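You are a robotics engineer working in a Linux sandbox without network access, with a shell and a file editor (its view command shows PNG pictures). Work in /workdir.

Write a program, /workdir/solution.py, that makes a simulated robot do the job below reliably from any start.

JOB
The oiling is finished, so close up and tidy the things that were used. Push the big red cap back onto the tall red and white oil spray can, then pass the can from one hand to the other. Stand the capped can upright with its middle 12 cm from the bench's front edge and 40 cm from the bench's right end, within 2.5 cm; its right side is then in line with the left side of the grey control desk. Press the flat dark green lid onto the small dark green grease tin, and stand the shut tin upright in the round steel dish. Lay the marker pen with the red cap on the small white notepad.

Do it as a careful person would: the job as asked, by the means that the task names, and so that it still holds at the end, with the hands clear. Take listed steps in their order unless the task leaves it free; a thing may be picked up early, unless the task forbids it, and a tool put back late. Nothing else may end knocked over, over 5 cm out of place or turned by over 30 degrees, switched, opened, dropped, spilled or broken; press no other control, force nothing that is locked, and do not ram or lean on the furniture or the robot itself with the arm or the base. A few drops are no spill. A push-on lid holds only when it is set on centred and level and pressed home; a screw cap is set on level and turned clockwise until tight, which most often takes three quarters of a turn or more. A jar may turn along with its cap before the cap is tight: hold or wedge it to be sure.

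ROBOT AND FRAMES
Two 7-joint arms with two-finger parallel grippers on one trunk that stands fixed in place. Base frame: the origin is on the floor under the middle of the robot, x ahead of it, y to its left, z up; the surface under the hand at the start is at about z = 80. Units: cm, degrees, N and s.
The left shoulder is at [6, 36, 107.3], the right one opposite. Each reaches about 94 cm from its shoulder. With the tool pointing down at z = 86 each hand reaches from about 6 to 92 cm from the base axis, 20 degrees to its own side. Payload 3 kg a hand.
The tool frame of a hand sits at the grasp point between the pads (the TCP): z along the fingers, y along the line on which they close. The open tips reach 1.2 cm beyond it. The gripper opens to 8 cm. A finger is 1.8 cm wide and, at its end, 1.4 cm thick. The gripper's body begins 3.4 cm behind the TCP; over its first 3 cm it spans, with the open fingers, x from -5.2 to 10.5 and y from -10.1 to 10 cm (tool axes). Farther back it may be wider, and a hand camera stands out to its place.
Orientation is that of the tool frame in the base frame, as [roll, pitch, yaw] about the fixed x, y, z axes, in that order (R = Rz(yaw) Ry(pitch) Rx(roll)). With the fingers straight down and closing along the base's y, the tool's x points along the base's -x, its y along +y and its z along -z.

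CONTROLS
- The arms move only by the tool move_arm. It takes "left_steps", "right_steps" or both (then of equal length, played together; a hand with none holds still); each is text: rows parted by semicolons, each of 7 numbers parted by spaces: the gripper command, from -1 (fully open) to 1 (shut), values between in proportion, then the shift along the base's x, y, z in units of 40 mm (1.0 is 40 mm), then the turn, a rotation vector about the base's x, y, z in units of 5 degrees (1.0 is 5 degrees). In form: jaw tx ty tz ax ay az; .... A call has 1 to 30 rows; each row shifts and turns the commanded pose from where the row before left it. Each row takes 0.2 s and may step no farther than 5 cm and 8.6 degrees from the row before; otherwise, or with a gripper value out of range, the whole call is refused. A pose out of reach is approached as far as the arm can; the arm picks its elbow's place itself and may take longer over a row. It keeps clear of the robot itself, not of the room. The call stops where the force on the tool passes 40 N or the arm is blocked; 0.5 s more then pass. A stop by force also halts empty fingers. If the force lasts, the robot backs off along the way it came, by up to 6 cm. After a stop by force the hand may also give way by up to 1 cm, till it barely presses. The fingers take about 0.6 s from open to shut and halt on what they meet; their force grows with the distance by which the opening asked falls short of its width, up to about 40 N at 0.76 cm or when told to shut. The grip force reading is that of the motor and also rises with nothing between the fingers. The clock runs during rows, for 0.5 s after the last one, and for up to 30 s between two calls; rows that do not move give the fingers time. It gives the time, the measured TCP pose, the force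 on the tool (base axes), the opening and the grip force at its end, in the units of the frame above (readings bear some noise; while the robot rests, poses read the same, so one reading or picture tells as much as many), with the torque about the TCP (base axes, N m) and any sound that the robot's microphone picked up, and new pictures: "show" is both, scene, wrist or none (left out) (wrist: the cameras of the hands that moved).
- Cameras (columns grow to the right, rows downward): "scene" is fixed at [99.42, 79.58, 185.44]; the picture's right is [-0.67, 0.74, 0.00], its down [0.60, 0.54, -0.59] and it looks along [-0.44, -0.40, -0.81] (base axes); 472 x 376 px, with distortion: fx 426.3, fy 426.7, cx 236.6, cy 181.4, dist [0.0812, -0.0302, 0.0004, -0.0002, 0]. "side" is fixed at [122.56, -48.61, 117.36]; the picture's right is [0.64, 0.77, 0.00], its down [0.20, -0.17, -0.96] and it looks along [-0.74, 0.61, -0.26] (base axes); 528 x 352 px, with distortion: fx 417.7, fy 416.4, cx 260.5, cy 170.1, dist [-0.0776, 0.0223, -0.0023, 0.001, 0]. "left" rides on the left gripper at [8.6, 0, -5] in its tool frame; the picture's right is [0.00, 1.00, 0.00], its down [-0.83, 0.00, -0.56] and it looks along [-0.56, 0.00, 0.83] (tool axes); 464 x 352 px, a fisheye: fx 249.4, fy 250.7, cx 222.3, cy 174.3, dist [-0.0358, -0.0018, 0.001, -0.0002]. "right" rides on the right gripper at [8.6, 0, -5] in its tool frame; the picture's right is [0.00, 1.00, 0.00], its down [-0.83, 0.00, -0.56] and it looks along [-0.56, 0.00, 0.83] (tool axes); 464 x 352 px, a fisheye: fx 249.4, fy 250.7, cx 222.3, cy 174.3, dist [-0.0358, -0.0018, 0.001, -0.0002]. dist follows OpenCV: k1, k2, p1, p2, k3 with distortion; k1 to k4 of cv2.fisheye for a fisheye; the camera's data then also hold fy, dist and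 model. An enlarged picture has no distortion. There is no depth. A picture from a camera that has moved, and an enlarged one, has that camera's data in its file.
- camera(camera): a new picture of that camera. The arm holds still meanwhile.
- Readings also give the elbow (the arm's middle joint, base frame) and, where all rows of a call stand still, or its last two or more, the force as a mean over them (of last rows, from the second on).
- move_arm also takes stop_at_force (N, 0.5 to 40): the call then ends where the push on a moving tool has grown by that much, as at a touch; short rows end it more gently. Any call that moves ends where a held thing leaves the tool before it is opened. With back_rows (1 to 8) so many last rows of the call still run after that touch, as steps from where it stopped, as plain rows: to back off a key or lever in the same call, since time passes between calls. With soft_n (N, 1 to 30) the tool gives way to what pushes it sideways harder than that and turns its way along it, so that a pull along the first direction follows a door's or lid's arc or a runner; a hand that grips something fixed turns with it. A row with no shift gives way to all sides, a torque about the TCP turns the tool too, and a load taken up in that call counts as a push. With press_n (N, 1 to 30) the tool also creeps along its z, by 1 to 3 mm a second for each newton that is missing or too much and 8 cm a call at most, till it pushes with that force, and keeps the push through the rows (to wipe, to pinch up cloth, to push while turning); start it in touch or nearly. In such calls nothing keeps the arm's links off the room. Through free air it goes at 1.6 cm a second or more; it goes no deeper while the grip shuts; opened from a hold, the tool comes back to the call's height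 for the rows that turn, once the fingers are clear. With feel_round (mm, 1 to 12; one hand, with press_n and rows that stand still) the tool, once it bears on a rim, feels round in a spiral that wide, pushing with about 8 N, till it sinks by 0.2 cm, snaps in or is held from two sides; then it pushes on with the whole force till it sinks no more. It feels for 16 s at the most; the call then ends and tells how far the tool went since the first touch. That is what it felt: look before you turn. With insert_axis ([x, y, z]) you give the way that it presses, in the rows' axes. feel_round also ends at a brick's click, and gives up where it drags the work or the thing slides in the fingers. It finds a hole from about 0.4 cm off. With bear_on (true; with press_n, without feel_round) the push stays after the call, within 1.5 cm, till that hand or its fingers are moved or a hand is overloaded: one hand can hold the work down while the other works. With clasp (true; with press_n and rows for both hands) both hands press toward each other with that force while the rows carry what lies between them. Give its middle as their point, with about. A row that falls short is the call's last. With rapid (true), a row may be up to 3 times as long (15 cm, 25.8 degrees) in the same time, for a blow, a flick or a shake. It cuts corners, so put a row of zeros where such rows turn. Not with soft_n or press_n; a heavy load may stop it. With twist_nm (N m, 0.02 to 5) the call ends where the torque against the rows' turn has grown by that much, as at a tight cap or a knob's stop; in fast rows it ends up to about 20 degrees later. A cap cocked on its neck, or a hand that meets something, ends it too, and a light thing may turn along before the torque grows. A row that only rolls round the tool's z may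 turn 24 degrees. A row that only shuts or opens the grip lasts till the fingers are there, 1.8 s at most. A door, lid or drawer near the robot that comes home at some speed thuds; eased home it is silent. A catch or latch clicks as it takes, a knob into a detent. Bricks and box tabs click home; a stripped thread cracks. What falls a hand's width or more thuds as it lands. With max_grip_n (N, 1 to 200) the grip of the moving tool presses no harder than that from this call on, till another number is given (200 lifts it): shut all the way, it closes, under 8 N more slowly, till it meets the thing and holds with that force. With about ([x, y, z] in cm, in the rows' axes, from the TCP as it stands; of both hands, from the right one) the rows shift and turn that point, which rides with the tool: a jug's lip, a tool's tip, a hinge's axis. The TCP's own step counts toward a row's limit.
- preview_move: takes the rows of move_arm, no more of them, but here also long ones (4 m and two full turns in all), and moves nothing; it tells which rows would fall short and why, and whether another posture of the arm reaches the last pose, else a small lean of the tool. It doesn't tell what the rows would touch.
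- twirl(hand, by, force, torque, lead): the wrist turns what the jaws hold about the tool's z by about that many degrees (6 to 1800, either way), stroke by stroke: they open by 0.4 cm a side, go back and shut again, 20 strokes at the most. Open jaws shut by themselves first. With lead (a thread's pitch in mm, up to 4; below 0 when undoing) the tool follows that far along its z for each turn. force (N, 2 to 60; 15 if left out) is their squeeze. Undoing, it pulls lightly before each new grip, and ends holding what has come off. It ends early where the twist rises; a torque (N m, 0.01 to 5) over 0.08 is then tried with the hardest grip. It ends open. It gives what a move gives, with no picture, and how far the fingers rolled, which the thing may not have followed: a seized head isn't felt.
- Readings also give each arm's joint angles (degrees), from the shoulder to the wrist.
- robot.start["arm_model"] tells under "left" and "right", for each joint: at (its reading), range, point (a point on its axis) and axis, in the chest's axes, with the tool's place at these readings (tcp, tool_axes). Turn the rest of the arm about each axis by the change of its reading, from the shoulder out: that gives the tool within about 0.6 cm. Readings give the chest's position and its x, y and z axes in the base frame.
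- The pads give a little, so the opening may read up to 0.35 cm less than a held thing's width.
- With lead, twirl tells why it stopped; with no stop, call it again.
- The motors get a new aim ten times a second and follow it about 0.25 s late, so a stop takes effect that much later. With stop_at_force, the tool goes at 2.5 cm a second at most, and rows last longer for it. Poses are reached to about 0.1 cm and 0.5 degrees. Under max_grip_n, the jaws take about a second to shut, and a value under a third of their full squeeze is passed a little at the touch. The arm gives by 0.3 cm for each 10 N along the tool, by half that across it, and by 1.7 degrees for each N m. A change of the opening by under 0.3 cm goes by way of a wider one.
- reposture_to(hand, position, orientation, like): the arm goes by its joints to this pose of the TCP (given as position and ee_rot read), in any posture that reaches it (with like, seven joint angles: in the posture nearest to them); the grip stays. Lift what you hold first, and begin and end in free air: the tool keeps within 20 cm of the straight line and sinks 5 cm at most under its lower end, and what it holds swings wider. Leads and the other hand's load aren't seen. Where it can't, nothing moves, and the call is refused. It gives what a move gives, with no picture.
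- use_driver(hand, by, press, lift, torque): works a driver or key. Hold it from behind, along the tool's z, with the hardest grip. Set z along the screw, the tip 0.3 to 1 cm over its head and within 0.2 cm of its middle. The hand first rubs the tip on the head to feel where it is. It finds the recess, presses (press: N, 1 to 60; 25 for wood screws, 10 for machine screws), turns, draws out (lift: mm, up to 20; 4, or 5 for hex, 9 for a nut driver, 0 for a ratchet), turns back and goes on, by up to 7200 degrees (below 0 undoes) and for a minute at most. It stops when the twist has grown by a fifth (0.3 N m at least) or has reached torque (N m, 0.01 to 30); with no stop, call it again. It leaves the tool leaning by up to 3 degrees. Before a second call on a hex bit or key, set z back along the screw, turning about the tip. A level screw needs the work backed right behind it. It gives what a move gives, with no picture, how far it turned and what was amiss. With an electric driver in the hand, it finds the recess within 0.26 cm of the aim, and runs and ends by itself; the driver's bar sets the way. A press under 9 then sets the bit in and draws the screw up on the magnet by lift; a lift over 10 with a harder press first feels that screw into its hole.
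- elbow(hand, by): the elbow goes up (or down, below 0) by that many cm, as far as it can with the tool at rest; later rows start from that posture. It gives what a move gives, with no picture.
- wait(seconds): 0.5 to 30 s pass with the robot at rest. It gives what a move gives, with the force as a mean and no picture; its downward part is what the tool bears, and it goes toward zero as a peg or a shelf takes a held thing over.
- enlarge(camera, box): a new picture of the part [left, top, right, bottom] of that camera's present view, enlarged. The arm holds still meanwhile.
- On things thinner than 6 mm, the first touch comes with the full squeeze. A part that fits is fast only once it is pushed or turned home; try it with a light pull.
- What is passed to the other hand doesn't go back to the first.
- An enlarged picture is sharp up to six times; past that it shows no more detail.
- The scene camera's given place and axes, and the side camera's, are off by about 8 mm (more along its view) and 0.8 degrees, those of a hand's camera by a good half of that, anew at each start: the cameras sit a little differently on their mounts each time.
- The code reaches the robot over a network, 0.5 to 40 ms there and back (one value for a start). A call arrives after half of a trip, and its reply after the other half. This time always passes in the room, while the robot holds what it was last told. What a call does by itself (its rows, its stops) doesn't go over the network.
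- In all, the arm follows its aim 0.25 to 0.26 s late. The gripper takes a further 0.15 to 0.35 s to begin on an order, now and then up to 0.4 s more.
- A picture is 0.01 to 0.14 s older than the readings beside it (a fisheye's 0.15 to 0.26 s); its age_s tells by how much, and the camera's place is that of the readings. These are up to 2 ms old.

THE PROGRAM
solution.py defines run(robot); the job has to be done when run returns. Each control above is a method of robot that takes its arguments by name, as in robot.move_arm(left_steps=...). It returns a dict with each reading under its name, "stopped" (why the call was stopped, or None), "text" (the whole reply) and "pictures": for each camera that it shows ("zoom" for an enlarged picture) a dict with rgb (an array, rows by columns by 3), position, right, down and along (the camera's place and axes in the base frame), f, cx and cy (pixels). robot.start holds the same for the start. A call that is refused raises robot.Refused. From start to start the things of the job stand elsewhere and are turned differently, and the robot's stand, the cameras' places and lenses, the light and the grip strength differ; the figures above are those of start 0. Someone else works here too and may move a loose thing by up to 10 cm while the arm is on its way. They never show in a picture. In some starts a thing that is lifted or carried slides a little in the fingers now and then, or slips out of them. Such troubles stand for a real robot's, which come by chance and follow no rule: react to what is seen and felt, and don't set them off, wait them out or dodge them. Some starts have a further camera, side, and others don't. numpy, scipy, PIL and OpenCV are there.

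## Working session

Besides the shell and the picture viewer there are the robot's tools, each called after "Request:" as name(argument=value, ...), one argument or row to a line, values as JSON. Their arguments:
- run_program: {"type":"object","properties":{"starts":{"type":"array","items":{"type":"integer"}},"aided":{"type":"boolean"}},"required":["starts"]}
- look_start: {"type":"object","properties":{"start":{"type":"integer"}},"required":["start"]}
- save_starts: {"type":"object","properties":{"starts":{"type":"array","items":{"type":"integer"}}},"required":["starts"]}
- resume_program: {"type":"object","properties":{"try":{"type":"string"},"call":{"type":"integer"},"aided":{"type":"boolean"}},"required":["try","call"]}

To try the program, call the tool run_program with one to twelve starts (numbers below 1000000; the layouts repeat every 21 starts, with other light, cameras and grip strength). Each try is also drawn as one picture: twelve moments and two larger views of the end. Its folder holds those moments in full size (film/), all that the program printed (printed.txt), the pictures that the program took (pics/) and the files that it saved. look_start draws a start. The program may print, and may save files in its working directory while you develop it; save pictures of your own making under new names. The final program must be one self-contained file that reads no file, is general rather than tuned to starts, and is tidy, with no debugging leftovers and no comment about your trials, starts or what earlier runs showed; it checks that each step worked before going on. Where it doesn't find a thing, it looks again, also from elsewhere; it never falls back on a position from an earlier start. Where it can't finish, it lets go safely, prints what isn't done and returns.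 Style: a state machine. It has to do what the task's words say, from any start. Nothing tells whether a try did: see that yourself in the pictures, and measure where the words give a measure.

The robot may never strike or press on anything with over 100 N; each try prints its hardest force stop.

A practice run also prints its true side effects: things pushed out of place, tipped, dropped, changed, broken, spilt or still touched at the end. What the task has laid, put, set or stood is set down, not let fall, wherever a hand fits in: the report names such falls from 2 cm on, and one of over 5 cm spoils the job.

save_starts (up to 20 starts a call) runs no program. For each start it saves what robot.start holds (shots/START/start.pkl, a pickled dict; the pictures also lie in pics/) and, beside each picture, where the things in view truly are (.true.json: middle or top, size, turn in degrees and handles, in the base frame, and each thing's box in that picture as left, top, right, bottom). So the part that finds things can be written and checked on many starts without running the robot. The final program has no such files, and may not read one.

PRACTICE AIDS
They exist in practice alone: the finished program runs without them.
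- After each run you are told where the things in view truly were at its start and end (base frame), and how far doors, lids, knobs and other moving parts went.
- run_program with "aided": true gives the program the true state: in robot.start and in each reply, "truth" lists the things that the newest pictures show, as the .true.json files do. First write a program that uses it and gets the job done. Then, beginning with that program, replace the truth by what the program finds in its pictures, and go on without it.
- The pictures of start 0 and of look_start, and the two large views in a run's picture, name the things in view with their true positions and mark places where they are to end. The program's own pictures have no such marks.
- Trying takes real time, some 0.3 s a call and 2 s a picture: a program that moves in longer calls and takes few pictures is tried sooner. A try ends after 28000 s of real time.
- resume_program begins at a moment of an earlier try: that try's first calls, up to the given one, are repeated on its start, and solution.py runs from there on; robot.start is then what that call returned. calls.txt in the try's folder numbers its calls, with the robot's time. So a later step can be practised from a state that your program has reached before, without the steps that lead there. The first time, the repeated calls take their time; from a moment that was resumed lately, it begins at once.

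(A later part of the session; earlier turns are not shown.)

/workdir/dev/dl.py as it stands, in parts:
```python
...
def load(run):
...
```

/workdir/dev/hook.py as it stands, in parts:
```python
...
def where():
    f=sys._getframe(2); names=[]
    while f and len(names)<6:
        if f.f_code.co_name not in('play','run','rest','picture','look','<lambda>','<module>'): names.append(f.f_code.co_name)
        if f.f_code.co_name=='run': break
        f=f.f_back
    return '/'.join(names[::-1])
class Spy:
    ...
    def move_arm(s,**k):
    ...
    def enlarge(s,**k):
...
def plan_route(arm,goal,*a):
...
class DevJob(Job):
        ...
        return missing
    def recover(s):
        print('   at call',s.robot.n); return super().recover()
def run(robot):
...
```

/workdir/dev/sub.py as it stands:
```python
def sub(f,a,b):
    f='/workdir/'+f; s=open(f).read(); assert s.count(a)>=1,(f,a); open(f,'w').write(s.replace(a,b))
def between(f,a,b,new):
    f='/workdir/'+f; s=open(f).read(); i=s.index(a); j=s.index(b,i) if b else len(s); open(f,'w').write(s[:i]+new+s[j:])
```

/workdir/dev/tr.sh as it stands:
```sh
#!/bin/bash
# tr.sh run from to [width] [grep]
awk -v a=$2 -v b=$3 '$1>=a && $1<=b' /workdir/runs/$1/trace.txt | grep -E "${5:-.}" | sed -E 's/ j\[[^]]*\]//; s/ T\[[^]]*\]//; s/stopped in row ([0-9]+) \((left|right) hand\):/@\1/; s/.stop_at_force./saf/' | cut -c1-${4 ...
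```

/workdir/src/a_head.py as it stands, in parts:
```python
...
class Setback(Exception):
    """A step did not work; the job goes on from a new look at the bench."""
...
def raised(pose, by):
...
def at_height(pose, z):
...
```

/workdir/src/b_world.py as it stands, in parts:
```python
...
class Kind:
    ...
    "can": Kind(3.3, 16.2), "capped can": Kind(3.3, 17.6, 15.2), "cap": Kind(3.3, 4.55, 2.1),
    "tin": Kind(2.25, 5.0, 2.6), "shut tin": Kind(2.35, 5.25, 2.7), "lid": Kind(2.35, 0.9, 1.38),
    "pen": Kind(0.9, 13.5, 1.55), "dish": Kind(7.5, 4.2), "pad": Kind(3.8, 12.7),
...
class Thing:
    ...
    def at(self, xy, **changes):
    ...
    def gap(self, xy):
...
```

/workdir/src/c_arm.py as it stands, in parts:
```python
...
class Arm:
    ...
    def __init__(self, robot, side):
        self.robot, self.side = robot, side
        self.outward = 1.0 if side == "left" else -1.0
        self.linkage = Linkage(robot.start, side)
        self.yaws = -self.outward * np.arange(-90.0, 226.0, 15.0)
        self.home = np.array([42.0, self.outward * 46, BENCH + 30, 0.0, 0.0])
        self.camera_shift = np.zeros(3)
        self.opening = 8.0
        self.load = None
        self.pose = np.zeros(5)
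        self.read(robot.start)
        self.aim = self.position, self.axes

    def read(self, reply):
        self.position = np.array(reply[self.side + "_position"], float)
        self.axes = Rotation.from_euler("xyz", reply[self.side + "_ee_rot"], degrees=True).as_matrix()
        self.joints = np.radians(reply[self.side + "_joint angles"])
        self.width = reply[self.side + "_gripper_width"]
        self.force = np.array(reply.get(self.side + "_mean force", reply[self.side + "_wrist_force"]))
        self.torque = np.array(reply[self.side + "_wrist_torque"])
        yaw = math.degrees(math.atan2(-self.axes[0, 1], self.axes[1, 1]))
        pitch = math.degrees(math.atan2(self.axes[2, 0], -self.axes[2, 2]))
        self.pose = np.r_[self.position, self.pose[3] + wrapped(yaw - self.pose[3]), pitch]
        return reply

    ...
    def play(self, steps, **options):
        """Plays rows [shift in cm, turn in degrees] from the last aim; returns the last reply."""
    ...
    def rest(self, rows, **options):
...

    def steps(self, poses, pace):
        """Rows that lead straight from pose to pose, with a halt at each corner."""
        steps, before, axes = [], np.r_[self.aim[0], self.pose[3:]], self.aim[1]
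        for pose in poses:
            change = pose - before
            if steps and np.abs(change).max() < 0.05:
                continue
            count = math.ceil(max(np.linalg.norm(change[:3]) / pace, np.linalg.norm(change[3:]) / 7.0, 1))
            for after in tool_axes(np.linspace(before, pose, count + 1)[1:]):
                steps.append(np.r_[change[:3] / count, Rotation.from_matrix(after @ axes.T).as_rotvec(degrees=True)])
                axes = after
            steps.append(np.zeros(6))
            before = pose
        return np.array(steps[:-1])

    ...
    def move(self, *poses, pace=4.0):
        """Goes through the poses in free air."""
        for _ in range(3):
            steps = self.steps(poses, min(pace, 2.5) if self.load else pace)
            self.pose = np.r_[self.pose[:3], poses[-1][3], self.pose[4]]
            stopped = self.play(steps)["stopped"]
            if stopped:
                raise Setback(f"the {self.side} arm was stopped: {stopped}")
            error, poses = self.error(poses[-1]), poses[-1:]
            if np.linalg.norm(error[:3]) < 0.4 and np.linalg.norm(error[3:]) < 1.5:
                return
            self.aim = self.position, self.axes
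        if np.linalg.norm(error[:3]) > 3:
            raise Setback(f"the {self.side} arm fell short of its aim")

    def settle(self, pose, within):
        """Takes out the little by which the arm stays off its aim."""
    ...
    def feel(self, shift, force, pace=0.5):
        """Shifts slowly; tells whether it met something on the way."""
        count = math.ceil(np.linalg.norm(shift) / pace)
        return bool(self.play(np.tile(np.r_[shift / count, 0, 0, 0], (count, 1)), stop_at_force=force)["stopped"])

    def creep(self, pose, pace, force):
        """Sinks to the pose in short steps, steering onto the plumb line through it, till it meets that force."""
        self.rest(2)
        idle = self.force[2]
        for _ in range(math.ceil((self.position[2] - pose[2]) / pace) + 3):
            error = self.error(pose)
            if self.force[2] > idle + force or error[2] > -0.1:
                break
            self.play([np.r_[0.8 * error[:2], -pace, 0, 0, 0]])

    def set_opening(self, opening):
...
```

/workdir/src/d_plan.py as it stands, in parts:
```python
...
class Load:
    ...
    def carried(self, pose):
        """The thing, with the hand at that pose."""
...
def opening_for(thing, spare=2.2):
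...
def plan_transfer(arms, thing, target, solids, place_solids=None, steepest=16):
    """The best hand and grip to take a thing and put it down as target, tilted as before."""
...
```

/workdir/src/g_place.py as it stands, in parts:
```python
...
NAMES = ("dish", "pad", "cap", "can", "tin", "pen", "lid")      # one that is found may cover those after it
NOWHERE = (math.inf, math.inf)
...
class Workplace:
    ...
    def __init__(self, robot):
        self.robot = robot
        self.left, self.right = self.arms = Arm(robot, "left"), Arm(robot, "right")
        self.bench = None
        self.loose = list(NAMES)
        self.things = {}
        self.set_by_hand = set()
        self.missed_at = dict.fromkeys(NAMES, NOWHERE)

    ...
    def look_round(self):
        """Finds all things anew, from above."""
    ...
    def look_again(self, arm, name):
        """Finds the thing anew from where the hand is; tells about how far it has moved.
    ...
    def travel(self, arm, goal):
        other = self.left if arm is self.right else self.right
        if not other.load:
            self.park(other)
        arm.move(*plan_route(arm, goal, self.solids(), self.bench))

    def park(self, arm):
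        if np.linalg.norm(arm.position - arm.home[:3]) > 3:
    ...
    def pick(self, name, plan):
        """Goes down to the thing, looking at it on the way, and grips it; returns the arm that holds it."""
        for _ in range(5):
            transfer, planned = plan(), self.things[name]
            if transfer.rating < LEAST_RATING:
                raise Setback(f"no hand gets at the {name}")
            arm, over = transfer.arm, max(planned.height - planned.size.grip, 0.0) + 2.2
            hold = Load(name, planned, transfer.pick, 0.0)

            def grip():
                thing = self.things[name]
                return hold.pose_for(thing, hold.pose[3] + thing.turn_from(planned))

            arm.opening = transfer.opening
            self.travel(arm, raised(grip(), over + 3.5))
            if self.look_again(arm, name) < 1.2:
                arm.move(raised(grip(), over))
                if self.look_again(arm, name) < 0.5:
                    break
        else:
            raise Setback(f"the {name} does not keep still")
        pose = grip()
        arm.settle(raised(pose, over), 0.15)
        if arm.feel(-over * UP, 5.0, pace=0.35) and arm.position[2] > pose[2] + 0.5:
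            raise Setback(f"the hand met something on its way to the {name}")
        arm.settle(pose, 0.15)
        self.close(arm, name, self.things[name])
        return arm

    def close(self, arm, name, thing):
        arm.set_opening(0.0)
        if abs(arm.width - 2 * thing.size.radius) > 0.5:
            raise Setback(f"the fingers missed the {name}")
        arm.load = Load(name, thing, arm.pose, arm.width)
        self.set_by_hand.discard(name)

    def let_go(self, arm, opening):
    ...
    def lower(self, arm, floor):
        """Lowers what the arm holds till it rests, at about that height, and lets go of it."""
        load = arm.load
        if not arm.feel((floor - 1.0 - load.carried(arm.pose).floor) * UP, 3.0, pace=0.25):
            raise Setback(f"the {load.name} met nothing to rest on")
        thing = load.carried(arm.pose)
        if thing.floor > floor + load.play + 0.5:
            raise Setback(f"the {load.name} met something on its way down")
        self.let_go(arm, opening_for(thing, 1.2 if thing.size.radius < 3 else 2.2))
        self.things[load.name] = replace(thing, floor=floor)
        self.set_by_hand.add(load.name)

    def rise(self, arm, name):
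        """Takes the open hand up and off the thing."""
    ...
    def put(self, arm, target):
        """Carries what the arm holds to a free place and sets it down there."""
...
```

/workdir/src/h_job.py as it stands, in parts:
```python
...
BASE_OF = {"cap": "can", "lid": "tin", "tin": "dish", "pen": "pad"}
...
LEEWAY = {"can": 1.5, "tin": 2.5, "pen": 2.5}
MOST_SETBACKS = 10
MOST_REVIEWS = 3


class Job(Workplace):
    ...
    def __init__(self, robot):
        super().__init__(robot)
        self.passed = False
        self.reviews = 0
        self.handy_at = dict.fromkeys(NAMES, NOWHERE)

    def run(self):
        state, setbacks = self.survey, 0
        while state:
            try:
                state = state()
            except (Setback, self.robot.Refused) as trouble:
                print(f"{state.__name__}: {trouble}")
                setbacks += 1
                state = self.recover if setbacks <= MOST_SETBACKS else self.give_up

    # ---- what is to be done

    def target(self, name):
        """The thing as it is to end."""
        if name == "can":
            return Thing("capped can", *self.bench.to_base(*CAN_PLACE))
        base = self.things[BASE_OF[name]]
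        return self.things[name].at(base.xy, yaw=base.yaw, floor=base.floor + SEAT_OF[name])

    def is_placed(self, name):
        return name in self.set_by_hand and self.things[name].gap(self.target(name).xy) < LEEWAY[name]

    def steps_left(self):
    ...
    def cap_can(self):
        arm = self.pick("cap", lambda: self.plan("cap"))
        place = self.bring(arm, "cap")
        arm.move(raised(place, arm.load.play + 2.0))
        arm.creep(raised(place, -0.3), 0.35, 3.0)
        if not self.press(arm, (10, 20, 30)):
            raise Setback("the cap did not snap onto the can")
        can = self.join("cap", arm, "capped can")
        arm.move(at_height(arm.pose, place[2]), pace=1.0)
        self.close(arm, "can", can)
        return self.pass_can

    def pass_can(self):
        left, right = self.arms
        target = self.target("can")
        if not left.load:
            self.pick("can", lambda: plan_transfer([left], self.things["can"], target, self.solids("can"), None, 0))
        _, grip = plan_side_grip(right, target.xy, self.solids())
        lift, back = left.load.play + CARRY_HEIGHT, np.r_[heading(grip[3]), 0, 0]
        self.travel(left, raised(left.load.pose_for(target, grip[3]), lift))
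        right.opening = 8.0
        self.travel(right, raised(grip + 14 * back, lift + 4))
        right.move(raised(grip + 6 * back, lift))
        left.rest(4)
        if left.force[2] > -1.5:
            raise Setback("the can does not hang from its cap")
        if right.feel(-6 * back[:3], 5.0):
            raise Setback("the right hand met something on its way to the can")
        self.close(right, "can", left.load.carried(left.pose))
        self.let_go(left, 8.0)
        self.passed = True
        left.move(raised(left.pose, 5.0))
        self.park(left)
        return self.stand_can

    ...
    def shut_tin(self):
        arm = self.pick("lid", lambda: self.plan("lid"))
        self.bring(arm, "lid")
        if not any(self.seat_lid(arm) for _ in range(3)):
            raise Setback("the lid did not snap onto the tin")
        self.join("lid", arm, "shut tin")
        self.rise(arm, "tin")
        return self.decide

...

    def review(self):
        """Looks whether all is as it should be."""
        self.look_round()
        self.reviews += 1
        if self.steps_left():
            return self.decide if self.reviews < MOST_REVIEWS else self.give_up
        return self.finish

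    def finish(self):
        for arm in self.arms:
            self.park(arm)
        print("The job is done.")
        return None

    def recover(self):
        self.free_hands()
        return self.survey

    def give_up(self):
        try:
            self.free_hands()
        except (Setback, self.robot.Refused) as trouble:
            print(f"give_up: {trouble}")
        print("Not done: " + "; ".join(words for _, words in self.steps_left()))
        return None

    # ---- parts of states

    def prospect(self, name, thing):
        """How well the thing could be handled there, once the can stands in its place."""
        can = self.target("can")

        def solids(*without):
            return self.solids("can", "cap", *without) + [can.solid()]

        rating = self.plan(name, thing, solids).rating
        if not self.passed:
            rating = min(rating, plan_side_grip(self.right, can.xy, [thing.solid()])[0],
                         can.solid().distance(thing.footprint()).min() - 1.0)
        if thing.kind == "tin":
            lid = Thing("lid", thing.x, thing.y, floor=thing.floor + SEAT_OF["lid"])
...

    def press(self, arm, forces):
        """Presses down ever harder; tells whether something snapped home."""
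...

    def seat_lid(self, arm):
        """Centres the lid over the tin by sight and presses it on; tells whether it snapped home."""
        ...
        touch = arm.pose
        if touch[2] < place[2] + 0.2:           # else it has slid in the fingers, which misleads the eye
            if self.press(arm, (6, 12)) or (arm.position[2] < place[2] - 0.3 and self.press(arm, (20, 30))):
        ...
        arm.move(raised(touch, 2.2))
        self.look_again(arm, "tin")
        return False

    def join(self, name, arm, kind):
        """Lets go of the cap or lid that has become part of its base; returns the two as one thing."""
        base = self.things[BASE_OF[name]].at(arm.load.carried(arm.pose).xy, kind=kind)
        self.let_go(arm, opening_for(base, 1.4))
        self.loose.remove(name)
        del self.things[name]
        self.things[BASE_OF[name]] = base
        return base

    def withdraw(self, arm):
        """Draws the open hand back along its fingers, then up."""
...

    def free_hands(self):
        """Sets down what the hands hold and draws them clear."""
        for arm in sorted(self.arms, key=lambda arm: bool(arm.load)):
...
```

Request:
resume_program(
  try="016_start23",
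  call=164,
  aided=true,
)

```text
start 23: the program ran to its end; ended at 289 s after 6 calls; force stops 1, the hardest at 40 N; side effects: none; picture: runs/017_start23/film.png
truly, at the start (base frame, cm): penetrating oil can middle [74.3, 24.3, 88.1], turned -111.0 degrees; front of the bench top [63.2, 40.0, 80.0], turned -90.0 degrees; grease tin middle [73.7, 5.7, 82.5], turned -139.0 degrees; parts dish top [60.8, 14.9, 81.4], turned -178.0 degrees; marker pen middle [73.0, -16.0, 80.9], turned -90.0 degrees; pad of test records middle [64.1, -16.6, 80.4], turned -111.0 degrees; lid middle [70.0, 40.0, 82.3], turned -90.0 degrees; steel parts dish middle [60.8, 14.9, 82.1], turned -178.0 degrees; grease tin lid middle [72.0, -2.0, 80.5], turned -90.0 degrees; spring feeder slide middle [97.0, 27.5, 82.6], slid to 0.0 (shut 0.0, open 6.6); red disc part middle [96.1, 44.5, 83.9], turned -90.0 degrees
truly, at the end (base frame, cm): penetrating oil can middle [61.3, -0.3, 88.1], turned 143.0 degrees; front of the bench top [63.2, 40.0, 80.0], turned -90.0 degrees; grease tin middle [60.6, 14.5, 83.9], turned -79.0 degrees; parts dish top [60.8, 14.9, 81.4], turned -178.0 degrees; marker pen middle [73.0, -16.0, 80.9], turned -90.0 degrees; pad of test records middle [64.1, -16.6, 80.4], turned -111.0 degrees; grease tin lid middle [60.6, 14.5, 86.3], turned -62.0 degrees; steel parts dish middle [60.8, 14.9, 82.1], turned -178.0 degrees; lid middle [61.3, -0.3, 95.3], turned 164.0 degrees; end cap middle [86.7, -10.7, 82.9], turned -90.0 degrees; finished cylinder middle [86.7, -10.7, 81.5], turned -90.0 degrees; spring feeder slide middle [97.0, 27.5, 82.6], slid to 0.0 (shut 0.0, open 6.6); tray of finished cylinders middle [84.2, -15.5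, 80.6], turned -90.0 degrees; end cap middle [86.5, -15.6, 82.9], turned -50.0 degrees; finished cylinder middle [86.5, -15.6, 81.5], turned -50.0 degrees; end cap middle [86.7, -20.7, 82.9], turned -10.0 degrees
truly, parts that move: spring feeder slide slides from 0 (shut) to 66 (open) mm: 0 at the start, 0 to 0 on the way, 0 at the end; cap pusher slides from 0 (shut) to 83 (open) mm: 0 at the start, 0 to 0 on the way, 0 at the end
touch grease tin [60.6, 14.5, 83.9] [81.4, 86.5] 0
touch grease tin lid [60.6, 14.5, 86.3] [85.8, 86.8] 0
[60.49, 14.44, 85.07] 5.85 [0.02, -0.07, -0.17] None None
open grease tin [60.6, 14.5, 83.9] [81.4, 86.4] 0
open grease tin lid [60.6, 14.5, 86.3] [85.8, 86.8] 0
[60.51, 14.42, 91.68] 5.85 None None None
risen grease tin [60.6, 14.5, 83.9] [81.4, 86.4] 0
risen grease tin lid [60.6, 14.5, 86.3] [85.8, 86.8] 0
[60.52, 14.43, 91.71] 5.85 [0.14, -0.09, 0.09] None None
```

```bash
cd /workdir && cat > solution.py <<'EOF'
import cv2,numpy as np
def run(robot):
    ims=[]
    def look(tag):
        r=robot.enlarge(camera='right',box=[120,130,330,340]); ims.append(r['pictures']['zoom']['rgb'])
        for t in r['truth']:
            if 'grease' in t['name']: print(tag,t['name'],t['centre'],t['foot_top_z'],t['tilt'])
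    def mv(s):
        r=robot.move_arm(right_steps=s); print(r['right_position'],r['right_gripper_width'],r.get('right_mean force'),r['stopped'],r.get('heard'))
    print(robot.start['text'][:600])
    look('risen')
    mv(';'.join(['-0.475 0 0 0 0 0 0']*4)); look('later')
    cv2.imwrite('m.png',np.hstack(ims)[...,::-1])
EOF
```

```text
(no output)
```

Request:
resume_program(
  try="016_start23",
  call=166,
  aided=true,
)

```text
start 23: the program ran to its end; ended at 289 s after 3 calls; force stops 0; side effects: none; picture: runs/018_start23/film.png
truly, at the start (base frame, cm): penetrating oil can middle [74.3, 24.3, 88.1], turned -111.0 degrees; front of the bench top [63.2, 40.0, 80.0], turned -90.0 degrees; grease tin middle [73.7, 5.7, 82.5], turned -139.0 degrees; parts dish top [60.8, 14.9, 81.4], turned -178.0 degrees; marker pen middle [73.0, -16.0, 80.9], turned -90.0 degrees; pad of test records middle [64.1, -16.6, 80.4], turned -111.0 degrees; lid middle [70.0, 40.0, 82.3], turned -90.0 degrees; steel parts dish middle [60.8, 14.9, 82.1], turned -178.0 degrees; grease tin lid middle [72.0, -2.0, 80.5], turned -90.0 degrees; spring feeder slide middle [97.0, 27.5, 82.6], slid to 0.0 (shut 0.0, open 6.6); red disc part middle [96.1, 44.5, 83.9], turned -90.0 degrees
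truly, at the end (base frame, cm): penetrating oil can middle [61.3, -0.3, 88.1], turned 143.0 degrees; front of the bench top [63.2, 40.0, 80.0], turned -90.0 degrees; grease tin middle [60.6, 14.5, 83.9], turned -79.0 degrees; parts dish top [60.8, 14.9, 81.4], turned -178.0 degrees; marker pen middle [73.0, -16.0, 80.9], turned -90.0 degrees; pad of test records middle [64.1, -16.6, 80.4], turned -111.0 degrees; grease tin lid middle [60.6, 14.5, 86.3], turned -62.0 degrees; steel parts dish middle [60.8, 14.9, 82.1], turned -178.0 degrees; lid middle [61.3, -0.3, 95.3], turned 164.0 degrees; end cap middle [86.7, -10.7, 82.9], turned -90.0 degrees; finished cylinder middle [86.7, -10.7, 81.5], turned -90.0 degrees; tray of finished cylinders middle [84.2, -15.5, 80.6], turned -90.0 degrees; spring feeder slide middle [97.0, 27.5, 82.6], slid to 0.0 (shut 0.0, open 6.6); end cap middle [86.5, -15.6, 82.9], turned -50.0 degrees; finished cylinder middle [86.5, -15.6, 81.5], turned -50.0 degrees; end cap middle [86.7, -20.7, 82.9], turned -10.0 degrees
truly, parts that move: spring feeder slide slides from 0 (shut) to 66 (open) mm: 0 at the start, 0 to 0 on the way, 0 at the end
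t: 287.5
left_position: [41.81, 45.95, 109.75]
left_ee_rot: [179.6, 0.3, -179.5]
left_wrist_force: [-0.1, 0.0, 1.0]
left_wrist_torque: [0.01, -0.02, 0.01]
left_gripper_width: 7.98
left_gripper_force: 0.1
left_joint angles: [-24.5, -33.3, 8.1, 146.6, 4.5, 66.1, -19.1]
left_elbow: [-3.04, 30.42, 138.32]
right_position: [60.51, 14.38, 91.71]
right_ee_rot: [179.9, -0.1, -135.0]
right_wrist_force: [-0.3, -0.1, -0.1]
right_wrist_torque: [-0.01, 0.01, -0.03]
right_gripper_width: 5.84
right_gripper_force: 0.1
right_joint angles: [35.6, 44.8, 10.0, 75.1, -8.0, 60.9, 1.6]
right_elbow: [27.99, -18.49, 12
risen grease tin [60.6, 14.5, 83.9] [81.4, 86.4] 0
risen grease tin lid [60.6, 14.5, 86.3] [85.8, 86.8] 0
[60.51, 14.39, 91.68] 5.84 [0.03, -0.05, 0.1] None None
later grease tin [60.6, 14.5, 83.9] [81.4, 86.4] 0
later grease tin lid [60.6, 14.5, 86.3] [85.8, 86.8] 0
```

Request:
resume_program(
  try="016_start23",
  call=167,
  aided=true,
)

```text
start 23: the program ran to its end; ended at 294 s after 3 calls; force stops 0; side effects: none; picture: runs/019_start23/film.png
truly, at the start (base frame, cm): penetrating oil can middle [74.3, 24.3, 88.1], turned -111.0 degrees; front of the bench top [63.2, 40.0, 80.0], turned -90.0 degrees; grease tin middle [73.7, 5.7, 82.5], turned -139.0 degrees; parts dish top [60.8, 14.9, 81.4], turned -178.0 degrees; marker pen middle [73.0, -16.0, 80.9], turned -90.0 degrees; pad of test records middle [64.1, -16.6, 80.4], turned -111.0 degrees; lid middle [70.0, 40.0, 82.3], turned -90.0 degrees; steel parts dish middle [60.8, 14.9, 82.1], turned -178.0 degrees; grease tin lid middle [72.0, -2.0, 80.5], turned -90.0 degrees; spring feeder slide middle [97.0, 27.5, 82.6], slid to 0.0 (shut 0.0, open 6.6); red disc part middle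 [96.1, 44.5, 83.9], turned -90.0 degrees
truly, at the end (base frame, cm): penetrating oil can middle [61.3, -0.3, 88.1], turned 143.0 degrees; front of the bench top [63.2, 40.0, 80.0], turned -90.0 degrees; grease tin middle [60.6, 14.5, 83.9], turned -79.0 degrees; parts dish top [60.8, 14.9, 81.4], turned -178.0 degrees; marker pen middle [73.0, -16.0, 80.9], turned -90.0 degrees; pad of test records middle [64.1, -16.6, 80.4], turned -111.0 degrees; tray of finished cylinders middle [84.2, -15.5, 80.6], turned -90.0 degrees; end cap middle [86.5, -15.6, 82.9], turned -50.0 degrees; finished cylinder middle [86.5, -15.6, 81.5], turned -50.0 degrees; end cap middle [86.7, -20.7, 82.9], turned -10.0 degrees; end cap middle [86.7, -10.7, 82.9], turned -90.0 degrees; finished cylinder middle [86.7, -20.7, 81.5], turned -10.0 degrees; finished cylinder middle [86.7, -10.7, 81.5], turned -90.0 degrees; reject tray middle [84.2, -32.0, 80.6], turned -90.0 degrees; lid middle [61.3, -0.3, 95.3], turned 164.0 degrees; end cap middle [98.0, -17.0, 82.9], turned -90.0 degrees
truly, parts that move: spring feeder slide slides from 0 (shut) to 66 (open) mm: 0 at the start, 0 to 0 on the way, 0 at the end
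t: 292.3
left_position: [41.77, 45.96, 109.76]
left_ee_rot: [179.6, 0.3, -179.5]
left_wrist_force: [-0.4, 0.2, 1.1]
left_wrist_torque: [-0.01, -0.04, 0.01]
left_gripper_width: 7.98
left_gripper_force: 0.1
left_joint angles: [-24.5, -33.3, 8.1, 146.6, 4.5, 66.1, -19.1]
left_elbow: [-3.04, 30.42, 138.32]
right_position: [73.11, -16.53, 87.38]
right_ee_rot: [-179.8, 0.3, -90.5]
right_wrist_force: [-0.7, 0.2, 0.3]
right_wrist_torque: [-0.04, -0.02, -0.03]
right_gripper_width: 3.94
right_gripper_force: 0.1
right_joint angles: [6.6, 39.9, 11.5, 90.9, -9.3, 50.0, -68.1]
right_elbow: [32.19, -31.29, 1
risen grease tin [60.6, 14.5, 83.9] [81.4, 86.4] 0
[73.1, -16.52, 87.37] 5.85 [0.03, -0.04, 0.08] None None
later grease tin [60.6, 14.5, 83.9] [81.4, 86.4] 0
```

```bash
cd /workdir && ls runs/016_start23/pics | tail -12; python3 - <<'EOF'
import pickle
L=pickle.load(open('/workdir/runs/016_start23/log.pkl','rb'))
for e in L:
    if e['n']>=153 and 'tin' in e['truth']:
        t=e['truth']['tin']; print(e['n'],t['centre'],t['foot_top_z'],t['tilt'],t.get('yaw'),t.get('turned'), e['truth'].get('lid',{}).get('centre'))
EOF
```

```text
219_zoom.json
219_zoom.png
225_zoom.json
225_zoom.png
233_zoom.json
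233_zoom.png
236_zoom.json
236_zoom.png
240_zoom.json
240_zoom.png
244_zoom.json
244_zoom.png
153 [77.0, -1.2, 82.5] [80.0, 85.0] 0 -123.0 None [77.0, -1.2, 84.8]
156 [77.0, -1.2, 82.5] [80.0, 85.0] 0 -123.0 None [77.0, -1.2, 84.8]
162 [60.7, 15.2, 90.8] [88.2, 93.3] 0 -79.0 None [60.7, 15.2, 93.0]
172 [62.4, 14.8, 83.9] [81.4, 86.4] 0 -79.0 None [62.4, 14.8, 86.2]
175 [62.4, 14.8, 83.9] [81.4, 86.4] 0 -79.0 None [62.4, 14.8, 86.2]
179 [62.4, 14.8, 83.9] [81.4, 86.4] 0 -79.0 None [62.4, 14.8, 86.2]
182 [62.4, 14.8, 83.9] [81.4, 86.4] 0 -79.0 None [62.4, 14.8, 86.2]
186 [62.4, 14.8, 83.9] [81.4, 86.4] 0 -79.0 None None
189 [62.4, 14.8, 83.9] [81.4, 86.4] 0 -79.0 None None
195 [62.4, 14.8, 83.9] [81.4, 86.4] 0 -79.0 None [62.4, 14.8, 86.2]
202 [62.4, 14.8, 83.9] [81.4, 86.4] 0 -79.0 None [62.4, 14.8, 86.2]
205 [62.4, 14.8, 83.9] [81.4, 86.4] 0 -79.0 None [62.4, 14.8, 86.2]
209 [62.4, 14.8, 83.9] [81.4, 86.4] 0 -79.0 None [62.4, 14.8, 86.2]
212 [62.4, 14.8, 83.9] [81.4, 86.4] 0 -79.0 None [62.4, 14.8, 86.2]
```

```bash
cd /workdir && dev/tr.sh 016_start8 75 82 200; dev/tr.sh 016_start2 60 85 200 "press|let_go|cap_can/move|cap_can/close"; dev/tr.sh 016_start20 50 95 200 "press|let_go|cap_can/move|cap_can/close"
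```

```text
75 t143.3 cap_can/creep l n1  -> [70.23, 19.28, 95.35] [-179.9, -0.1, 165.1] w6.51 F[-0.4, 0.3, -0.6]  
76 t144.1 cap_can/creep l n1  -> [70.23, 19.26, 95.15] [-179.9, 0.0, 165.1] w6.51 F[0.0, 0.3, 3.5]  
77 t146.2 cap_can/press l n8 {'press_n': 10} -> [70.26, 19.27, 95.13] [-179.9, 0.1, 165.2] w6.51 F[-0.39, 2.4, 9.17]  
78 t148.3 cap_can/press l n8 {'press_n': 20} -> [70.29, 19.26, 95.07] [-180.0, 0.2, 164.7] w6.51 F[-2.47, 3.68, 18.15]  {'heard': 'snap'}
79 t149.7 cap_can/join/let_go/set_opening l n1  -> [70.28, 19.25, 95.07] [-180.0, 0.2, 164.7] w8.00 F[-0.09, 0.44, 0.15]  
80 t150.4 cap_can/move l n1  -> [70.19, 19.24, 94.15] [-180.0, -0.3, 164.7] w8.00 F[-0.9, -0.1, 3.6]  
81 t151.1 cap_can/move l n1  -> [70.3, 19.18, 94.86] [179.9, 0.4, 164.7] w8.00 F[-0.2, -0.4, -0.4]  
82 t152.7 cap_can/close/set_opening l n1  -> [70.3, 19.19, 94.91] [-180.0, 0.5, 164.7] w6.49 F[0.03, 0.26, 0.06]  
82   route can 1.0s (70 19 h0.0) (70 19 h0.0) (70 19 h4.5) (56 -5 h4.5) (56 -5 h4.5)
74 t125.8 cap_can/press l n8 {'press_n': 10} -> [74.46, 24.23, 95.21] [180.0, 0.2, 164.9] w6.48 F[-2.18, 1.15, 9.29]  
75 t127.9 cap_can/press l n8 {'press_n': 20} -> [74.5, 24.2, 95.1] [180.0, 0.4, 164.9] w6.48 F[-4.37, 2.76, 18.16]  {'heard': 'snap'}
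76 t129.4 cap_can/join/let_go/set_opening l n1  -> [74.51, 24.22, 95.02] [-179.9, 0.3, 165.0] w7.98 F[-0.54, 0.33, 0.72]  
77 t130.1 cap_can/move l n1  -> [74.45, 24.14, 94.16] [179.9, 0.1, 164.9] w7.98 F[-1.0, -0.3, 4.1]  
78 t130.8 cap_can/move l n1  -> [74.47, 24.27, 94.9] [179.8, -0.1, 164.9] w7.98 F[0.9, -0.9, -0.2]  
79 t132.5 cap_can/close/set_opening l n1  -> [74.45, 24.27, 94.96] [179.8, -0.1, 165.0] w6.47 F[-0.06, 0.02, 0.14]  
56 t112.8 cap_can/move l n1  -> [75.98, 26.68, 100.83] [179.8, -0.2, 149.8] w6.50 F[0.0, 0.9, -1.1]  
75 t128.2 cap_can/press l n8 {'press_n': 10} -> [75.7, 26.78, 95.18] [179.8, 0.1, 149.8] w6.50 F[-0.92, -0.41, 9.07]  
76 t130.3 cap_can/press l n8 {'press_n': 20} -> [75.68, 26.75, 95.07] [-180.0, 0.2, 149.7] w6.50 F[-4.06, 0.26, 18.35]  {'heard': 'snap'}
77 t131.7 cap_can/join/let_go/set_opening l n1  -> [75.69, 26.76, 94.99] [-180.0, 0.2, 149.7] w8.00 F[-0.36, 0.3, 0.45]  
78 t132.4 cap_can/move l n1  -> [75.64, 26.79, 94.14] [179.9, -0.1, 149.7] w8.00 F[1.1, -1.5, 4.2]  
79 t133.3 cap_can/move l n2  -> [75.6, 26.83, 94.96] [-180.0, -0.2, 149.7] w8.00 F[-0.4, -0.4, 1.0]  
80 t135.4 cap_can/close/set_opening l n1  -> [75.59, 26.82, 94.96] [180.0, -0.2, 150.1] w6.50 F[-0.08, 0.0, 0.06]  
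87 t156.4 pass_can/let_go/set_opening l n1  -> [60.89, 0.46, 99.29] [179.9, -0.3, 90.2] w8.01 F[-1.36, 0.08, -0.89]  
91 t167.2 stand_can/lower/let_go/set_opening r n1  -> [60.8, -0.51, 87.86] [-118.8, -89.8, 28.5] w7.99 F[-0.18, -0.12, -0.09]  
```

```bash
cd /workdir && cat > /tmp/e.py <<'EOF'
import sys; sys.path.insert(0,'dev')
from sub import *
sub('src/b_world.py','"shut tin": Kind(2.35, 5.25, 2.7)','"shut tin": Kind(2.35, 5.25, 4.8)')
sub('src/c_arm.py','''        self.load = None
        self.pose''','''        self.load = None
        self.snapped = False
        self.pose''')
sub('src/c_arm.py','''        self.torque = np.array(reply[self.side + "_wrist_torque"])
''','''        self.snapped |= "snap" in str(reply.get("heard"))
''')
sub('src/c_arm.py','''    def creep(self''','''    def descend(self, pose):
        """Goes down to the pose, on guard against anything that has been put in the way."""
        self.move(at_height(pose, self.position[2]))
        if self.feel((pose[2] - self.position[2]) * UP, 5.0):
            raise Setback(f"the {self.side} hand met something on its way down")

    def creep(self''')
sub('src/c_arm.py','''        count = math.ceil(np.linalg.norm(shift) / pace)
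''','''        count = max(1, math.ceil(np.linalg.norm(shift) / pace))
''')
sub('src/c_arm.py','''        """Goes through the poses in free air."""
        for _ in range(3):
            steps = self.steps(poses, min(pace, 2.5) if self.load else pace)
            self.pose = np.r_[self.pose[:3], poses[-1][3], self.pose[4]]
            stopped = self.play(steps)["stopped"]
''','''        """Goes through the poses in free air."""
        for _ in range(3):
            steps = self.steps(poses, min(pace, 2.0) if self.load else pace)
            self.pose = np.r_[self.pose[:3], poses[-1][3], self.pose[4]]
            stopped = self.play(steps)["stopped"]
''')
sub('src/g_place.py','''        arm.move(*plan_route(arm, goal, self.solids(), self.bench))

    def park''','''        *way, last = plan_route(arm, goal, self.solids(), self.bench)
        if last[2] < min(way[-1][2] - 1, BENCH + 20):
            arm.move(*way)
            arm.descend(last)
        else:
            arm.move(*way, last)

    def park''')
sub('src/g_place.py','''                arm.move(raised(grip(), over))
''','''                arm.descend(raised(grip(), over))
''')
between('src/g_place.py','        if arm.feel(-over * UP','        self.close(arm, name, self.things[name])','''        if arm.feel(-over * UP, 5.0, pace=0.35):
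            if arm.position[2] > pose[2] + 0.8:
                raise Setback(f"the hand met something on its way to the {name}")
            pose = at_height(pose, arm.position[2] + 0.2)
        arm.settle(pose, 0.15)
''')
sub('src/g_place.py','''        self.set_by_hand.discard(name)
''','''        arm.snapped = False
        self.set_at[name] = NOWHERE
''')
sub('src/g_place.py','self.set_by_hand.add(load.name)','self.set_at[load.name] = thing.xy')
sub('src/g_place.py','self.set_by_hand = set()','self.set_at = dict.fromkeys(NAMES, NOWHERE)')
sub('src/h_job.py','''        return name in self.set_by_hand and self.things[name].gap(self.target(name).xy) < LEEWAY[name]
''','''        """Whether the thing is in its place, and still where a hand has set it down."""
        thing = self.things.get(name)
        return bool(thing) and thing.gap(self.set_at[name]) < 1.2 and thing.gap(self.target(name).xy) < LEEWAY[name]
''')
between('src/h_job.py','    def run(self):','    # ---- what is to be done','''    def run(self):
        after_trouble = {self.draw_back: self.put_back, self.put_back: self.release, self.release: self.resume}
        state = self.survey
        while state:
            try:
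                state = state()
            except (Setback, self.robot.Refused) as trouble:
                print(f"{state.__name__}: {trouble}")
                self.patience -= 4 if state == self.survey else 1
                state = after_trouble.get(state, self.draw_back)

''')
sub('src/h_job.py','MOST_SETBACKS = 10\n','')
sub('src/h_job.py','''        self.reviews = 0
''','''        self.patience = 14
''')
sub('src/h_job.py','MOST_REVIEWS = 3\n','')
between('src/h_job.py','        if not self.press(arm, (10, 20, 30)):','        _, grip = plan_side_grip','''        if not self.press_on(arm, (10, 20, 30), place[2]):
            raise Setback("the cap did not snap onto the can")
        self.join("cap", arm, "capped can")
        return self.decide

    def pass_can(self):
        left, right = self.arms
        target = self.target("can")
        self.pick("can", lambda: plan_transfer([left], self.things["can"], target, self.solids("can"), None, 0))
''')
sub('src/h_job.py','''        self.join("lid", arm, "shut tin")
        self.rise(arm, "tin")
''','''        self.join("lid", arm, "shut tin")
''')
between('src/h_job.py','    def review(self):','    # ---- parts of states','''    def review(self):
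        """Looks whether all is as it should be."""
        self.look_round()
        if not self.steps_left():
            return self.finish
        self.patience -= 3
        return self.decide if self.patience > 0 else self.give_up

    def finish(self):
        for arm in self.arms:
            self.park(arm)
        print("The job is done.")
        return None

    def draw_back(self):
        """After a setback, first the empty hands go clear."""
        for arm in self.arms:
            arm.halt()
            if not arm.load and arm.position[2] < BENCH + 21:
                arm.set_opening(min(8.0, max(arm.opening, arm.width + 1.2)))
                self.withdraw(arm)
        return self.put_back

    def put_back(self):
        for arm in self.arms:
            if arm.load and arm.pose[4] < 45:
                arm.move(raised(arm.pose, arm.load.play + 1.5))
                self.put(arm, self.things[arm.load.name])
        return self.release

    def release(self):
        """What could not be put back is lowered till it rests, right where it is."""
        for arm in self.arms:
            if arm.load:
                arm.halt()
                thing = arm.load.carried(arm.pose)
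                arm.feel((BENCH - 0.5 - thing.floor) * UP, 3.0, pace=0.25)
                self.things[arm.load.name] = replace(thing, floor=BENCH)
                self.let_go(arm, opening_for(thing))
                self.withdraw(arm)
        return self.resume

    def resume(self):
        return self.survey if self.patience > 0 else self.give_up

    def give_up(self):
        print("Not done: " + "; ".join(words for _, words in self.steps_left()))
        return None

''')
between('src/h_job.py','    def press(self','    def seat_lid(','''    def press_on(self, arm, forces, home):
        """Presses ever harder, for the hand to sink to home; tells whether it snapped on, else it draws back."""
        touch = arm.pose
        for force in forces:
            arm.rest(8, press_n=force, insert_axis=[0, 0, -1])
            tilting = home + 0.35 < arm.position[2] < touch[2] - 0.15
            if arm.snapped or tilting:
                break
        if not arm.snapped:
            arm.move(raised(touch, 2.2))
            if arm.snapped:                     # at the last moment, so that its base has come along
                arm.feel(-3.5 * UP, 3.0, pace=0.25)
        return arm.snapped

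''')
between('src/h_job.py','        if touch[2] < place[2] + 0.2:','        self.look_again(arm, "tin")','''        has_slid = touch[2] > place[2] + 0.2    # which misleads the eye
        if self.press_on(arm, () if has_slid else (6, 12, 18, 26), place[2] - 0.65):
            return True
        arm.load = replace(arm.load, thing=replace(arm.load.carried(touch), floor=rim), pose=touch)
''')
between('src/h_job.py','    def join(self','    def withdraw(','''    def join(self, name, arm, kind):
        """Lets go of the cap or lid that has become part of its base."""
        base = BASE_OF[name]
        self.things[base] = self.things[base].at(arm.load.carried(arm.pose).xy, kind=kind)
        self.loose.remove(name)
        del self.things[name]
        self.let_go(arm, opening_for(self.things[base], 1.6))
        self.rise(arm, base)

''')
between('src/h_job.py','\n    def free_hands(self):','\n\ndef run(robot)','')
sub('src/c_arm.py','''    def steps(self''','''    def halt(self):
        self.rest(1)
        self.aim = self.position, self.axes

    def steps(self''')
sub('dev/hook.py',"""    def recover(s):
        print('   at call',s.robot.n); return super().recover()""","""    def draw_back(s):
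        print('   at call',s.robot.n); return super().draw_back()""")
sub('dev/hook.py',"'<lambda>',","'<lambda>','<genexpr>','put_away',")
EOF
python3 /tmp/e.py && ./build.sh dev/hook.py && echo built; tail -22 src/h_job.py
```

```text
built
        return False

    def join(self, name, arm, kind):
        """Lets go of the cap or lid that has become part of its base."""
        base = BASE_OF[name]
        self.things[base] = self.things[base].at(arm.load.carried(arm.pose).xy, kind=kind)
        self.loose.remove(name)
        del self.things[name]
        self.let_go(arm, opening_for(self.things[base], 1.6))
        self.rise(arm, base)

    def withdraw(self, arm):
        """Draws the open hand back along its fingers, then up."""
        back = np.r_[-arm.axes[:, 2], 0, 0]
        away = raised(arm.pose, 0.5) + 7 * back
        arm.move(away, pace=1.5)
        if arm.pose[4] > 45:
            arm.move(raised(away + 8 * back, 14))


def run(robot):
    Job(robot).run()
```

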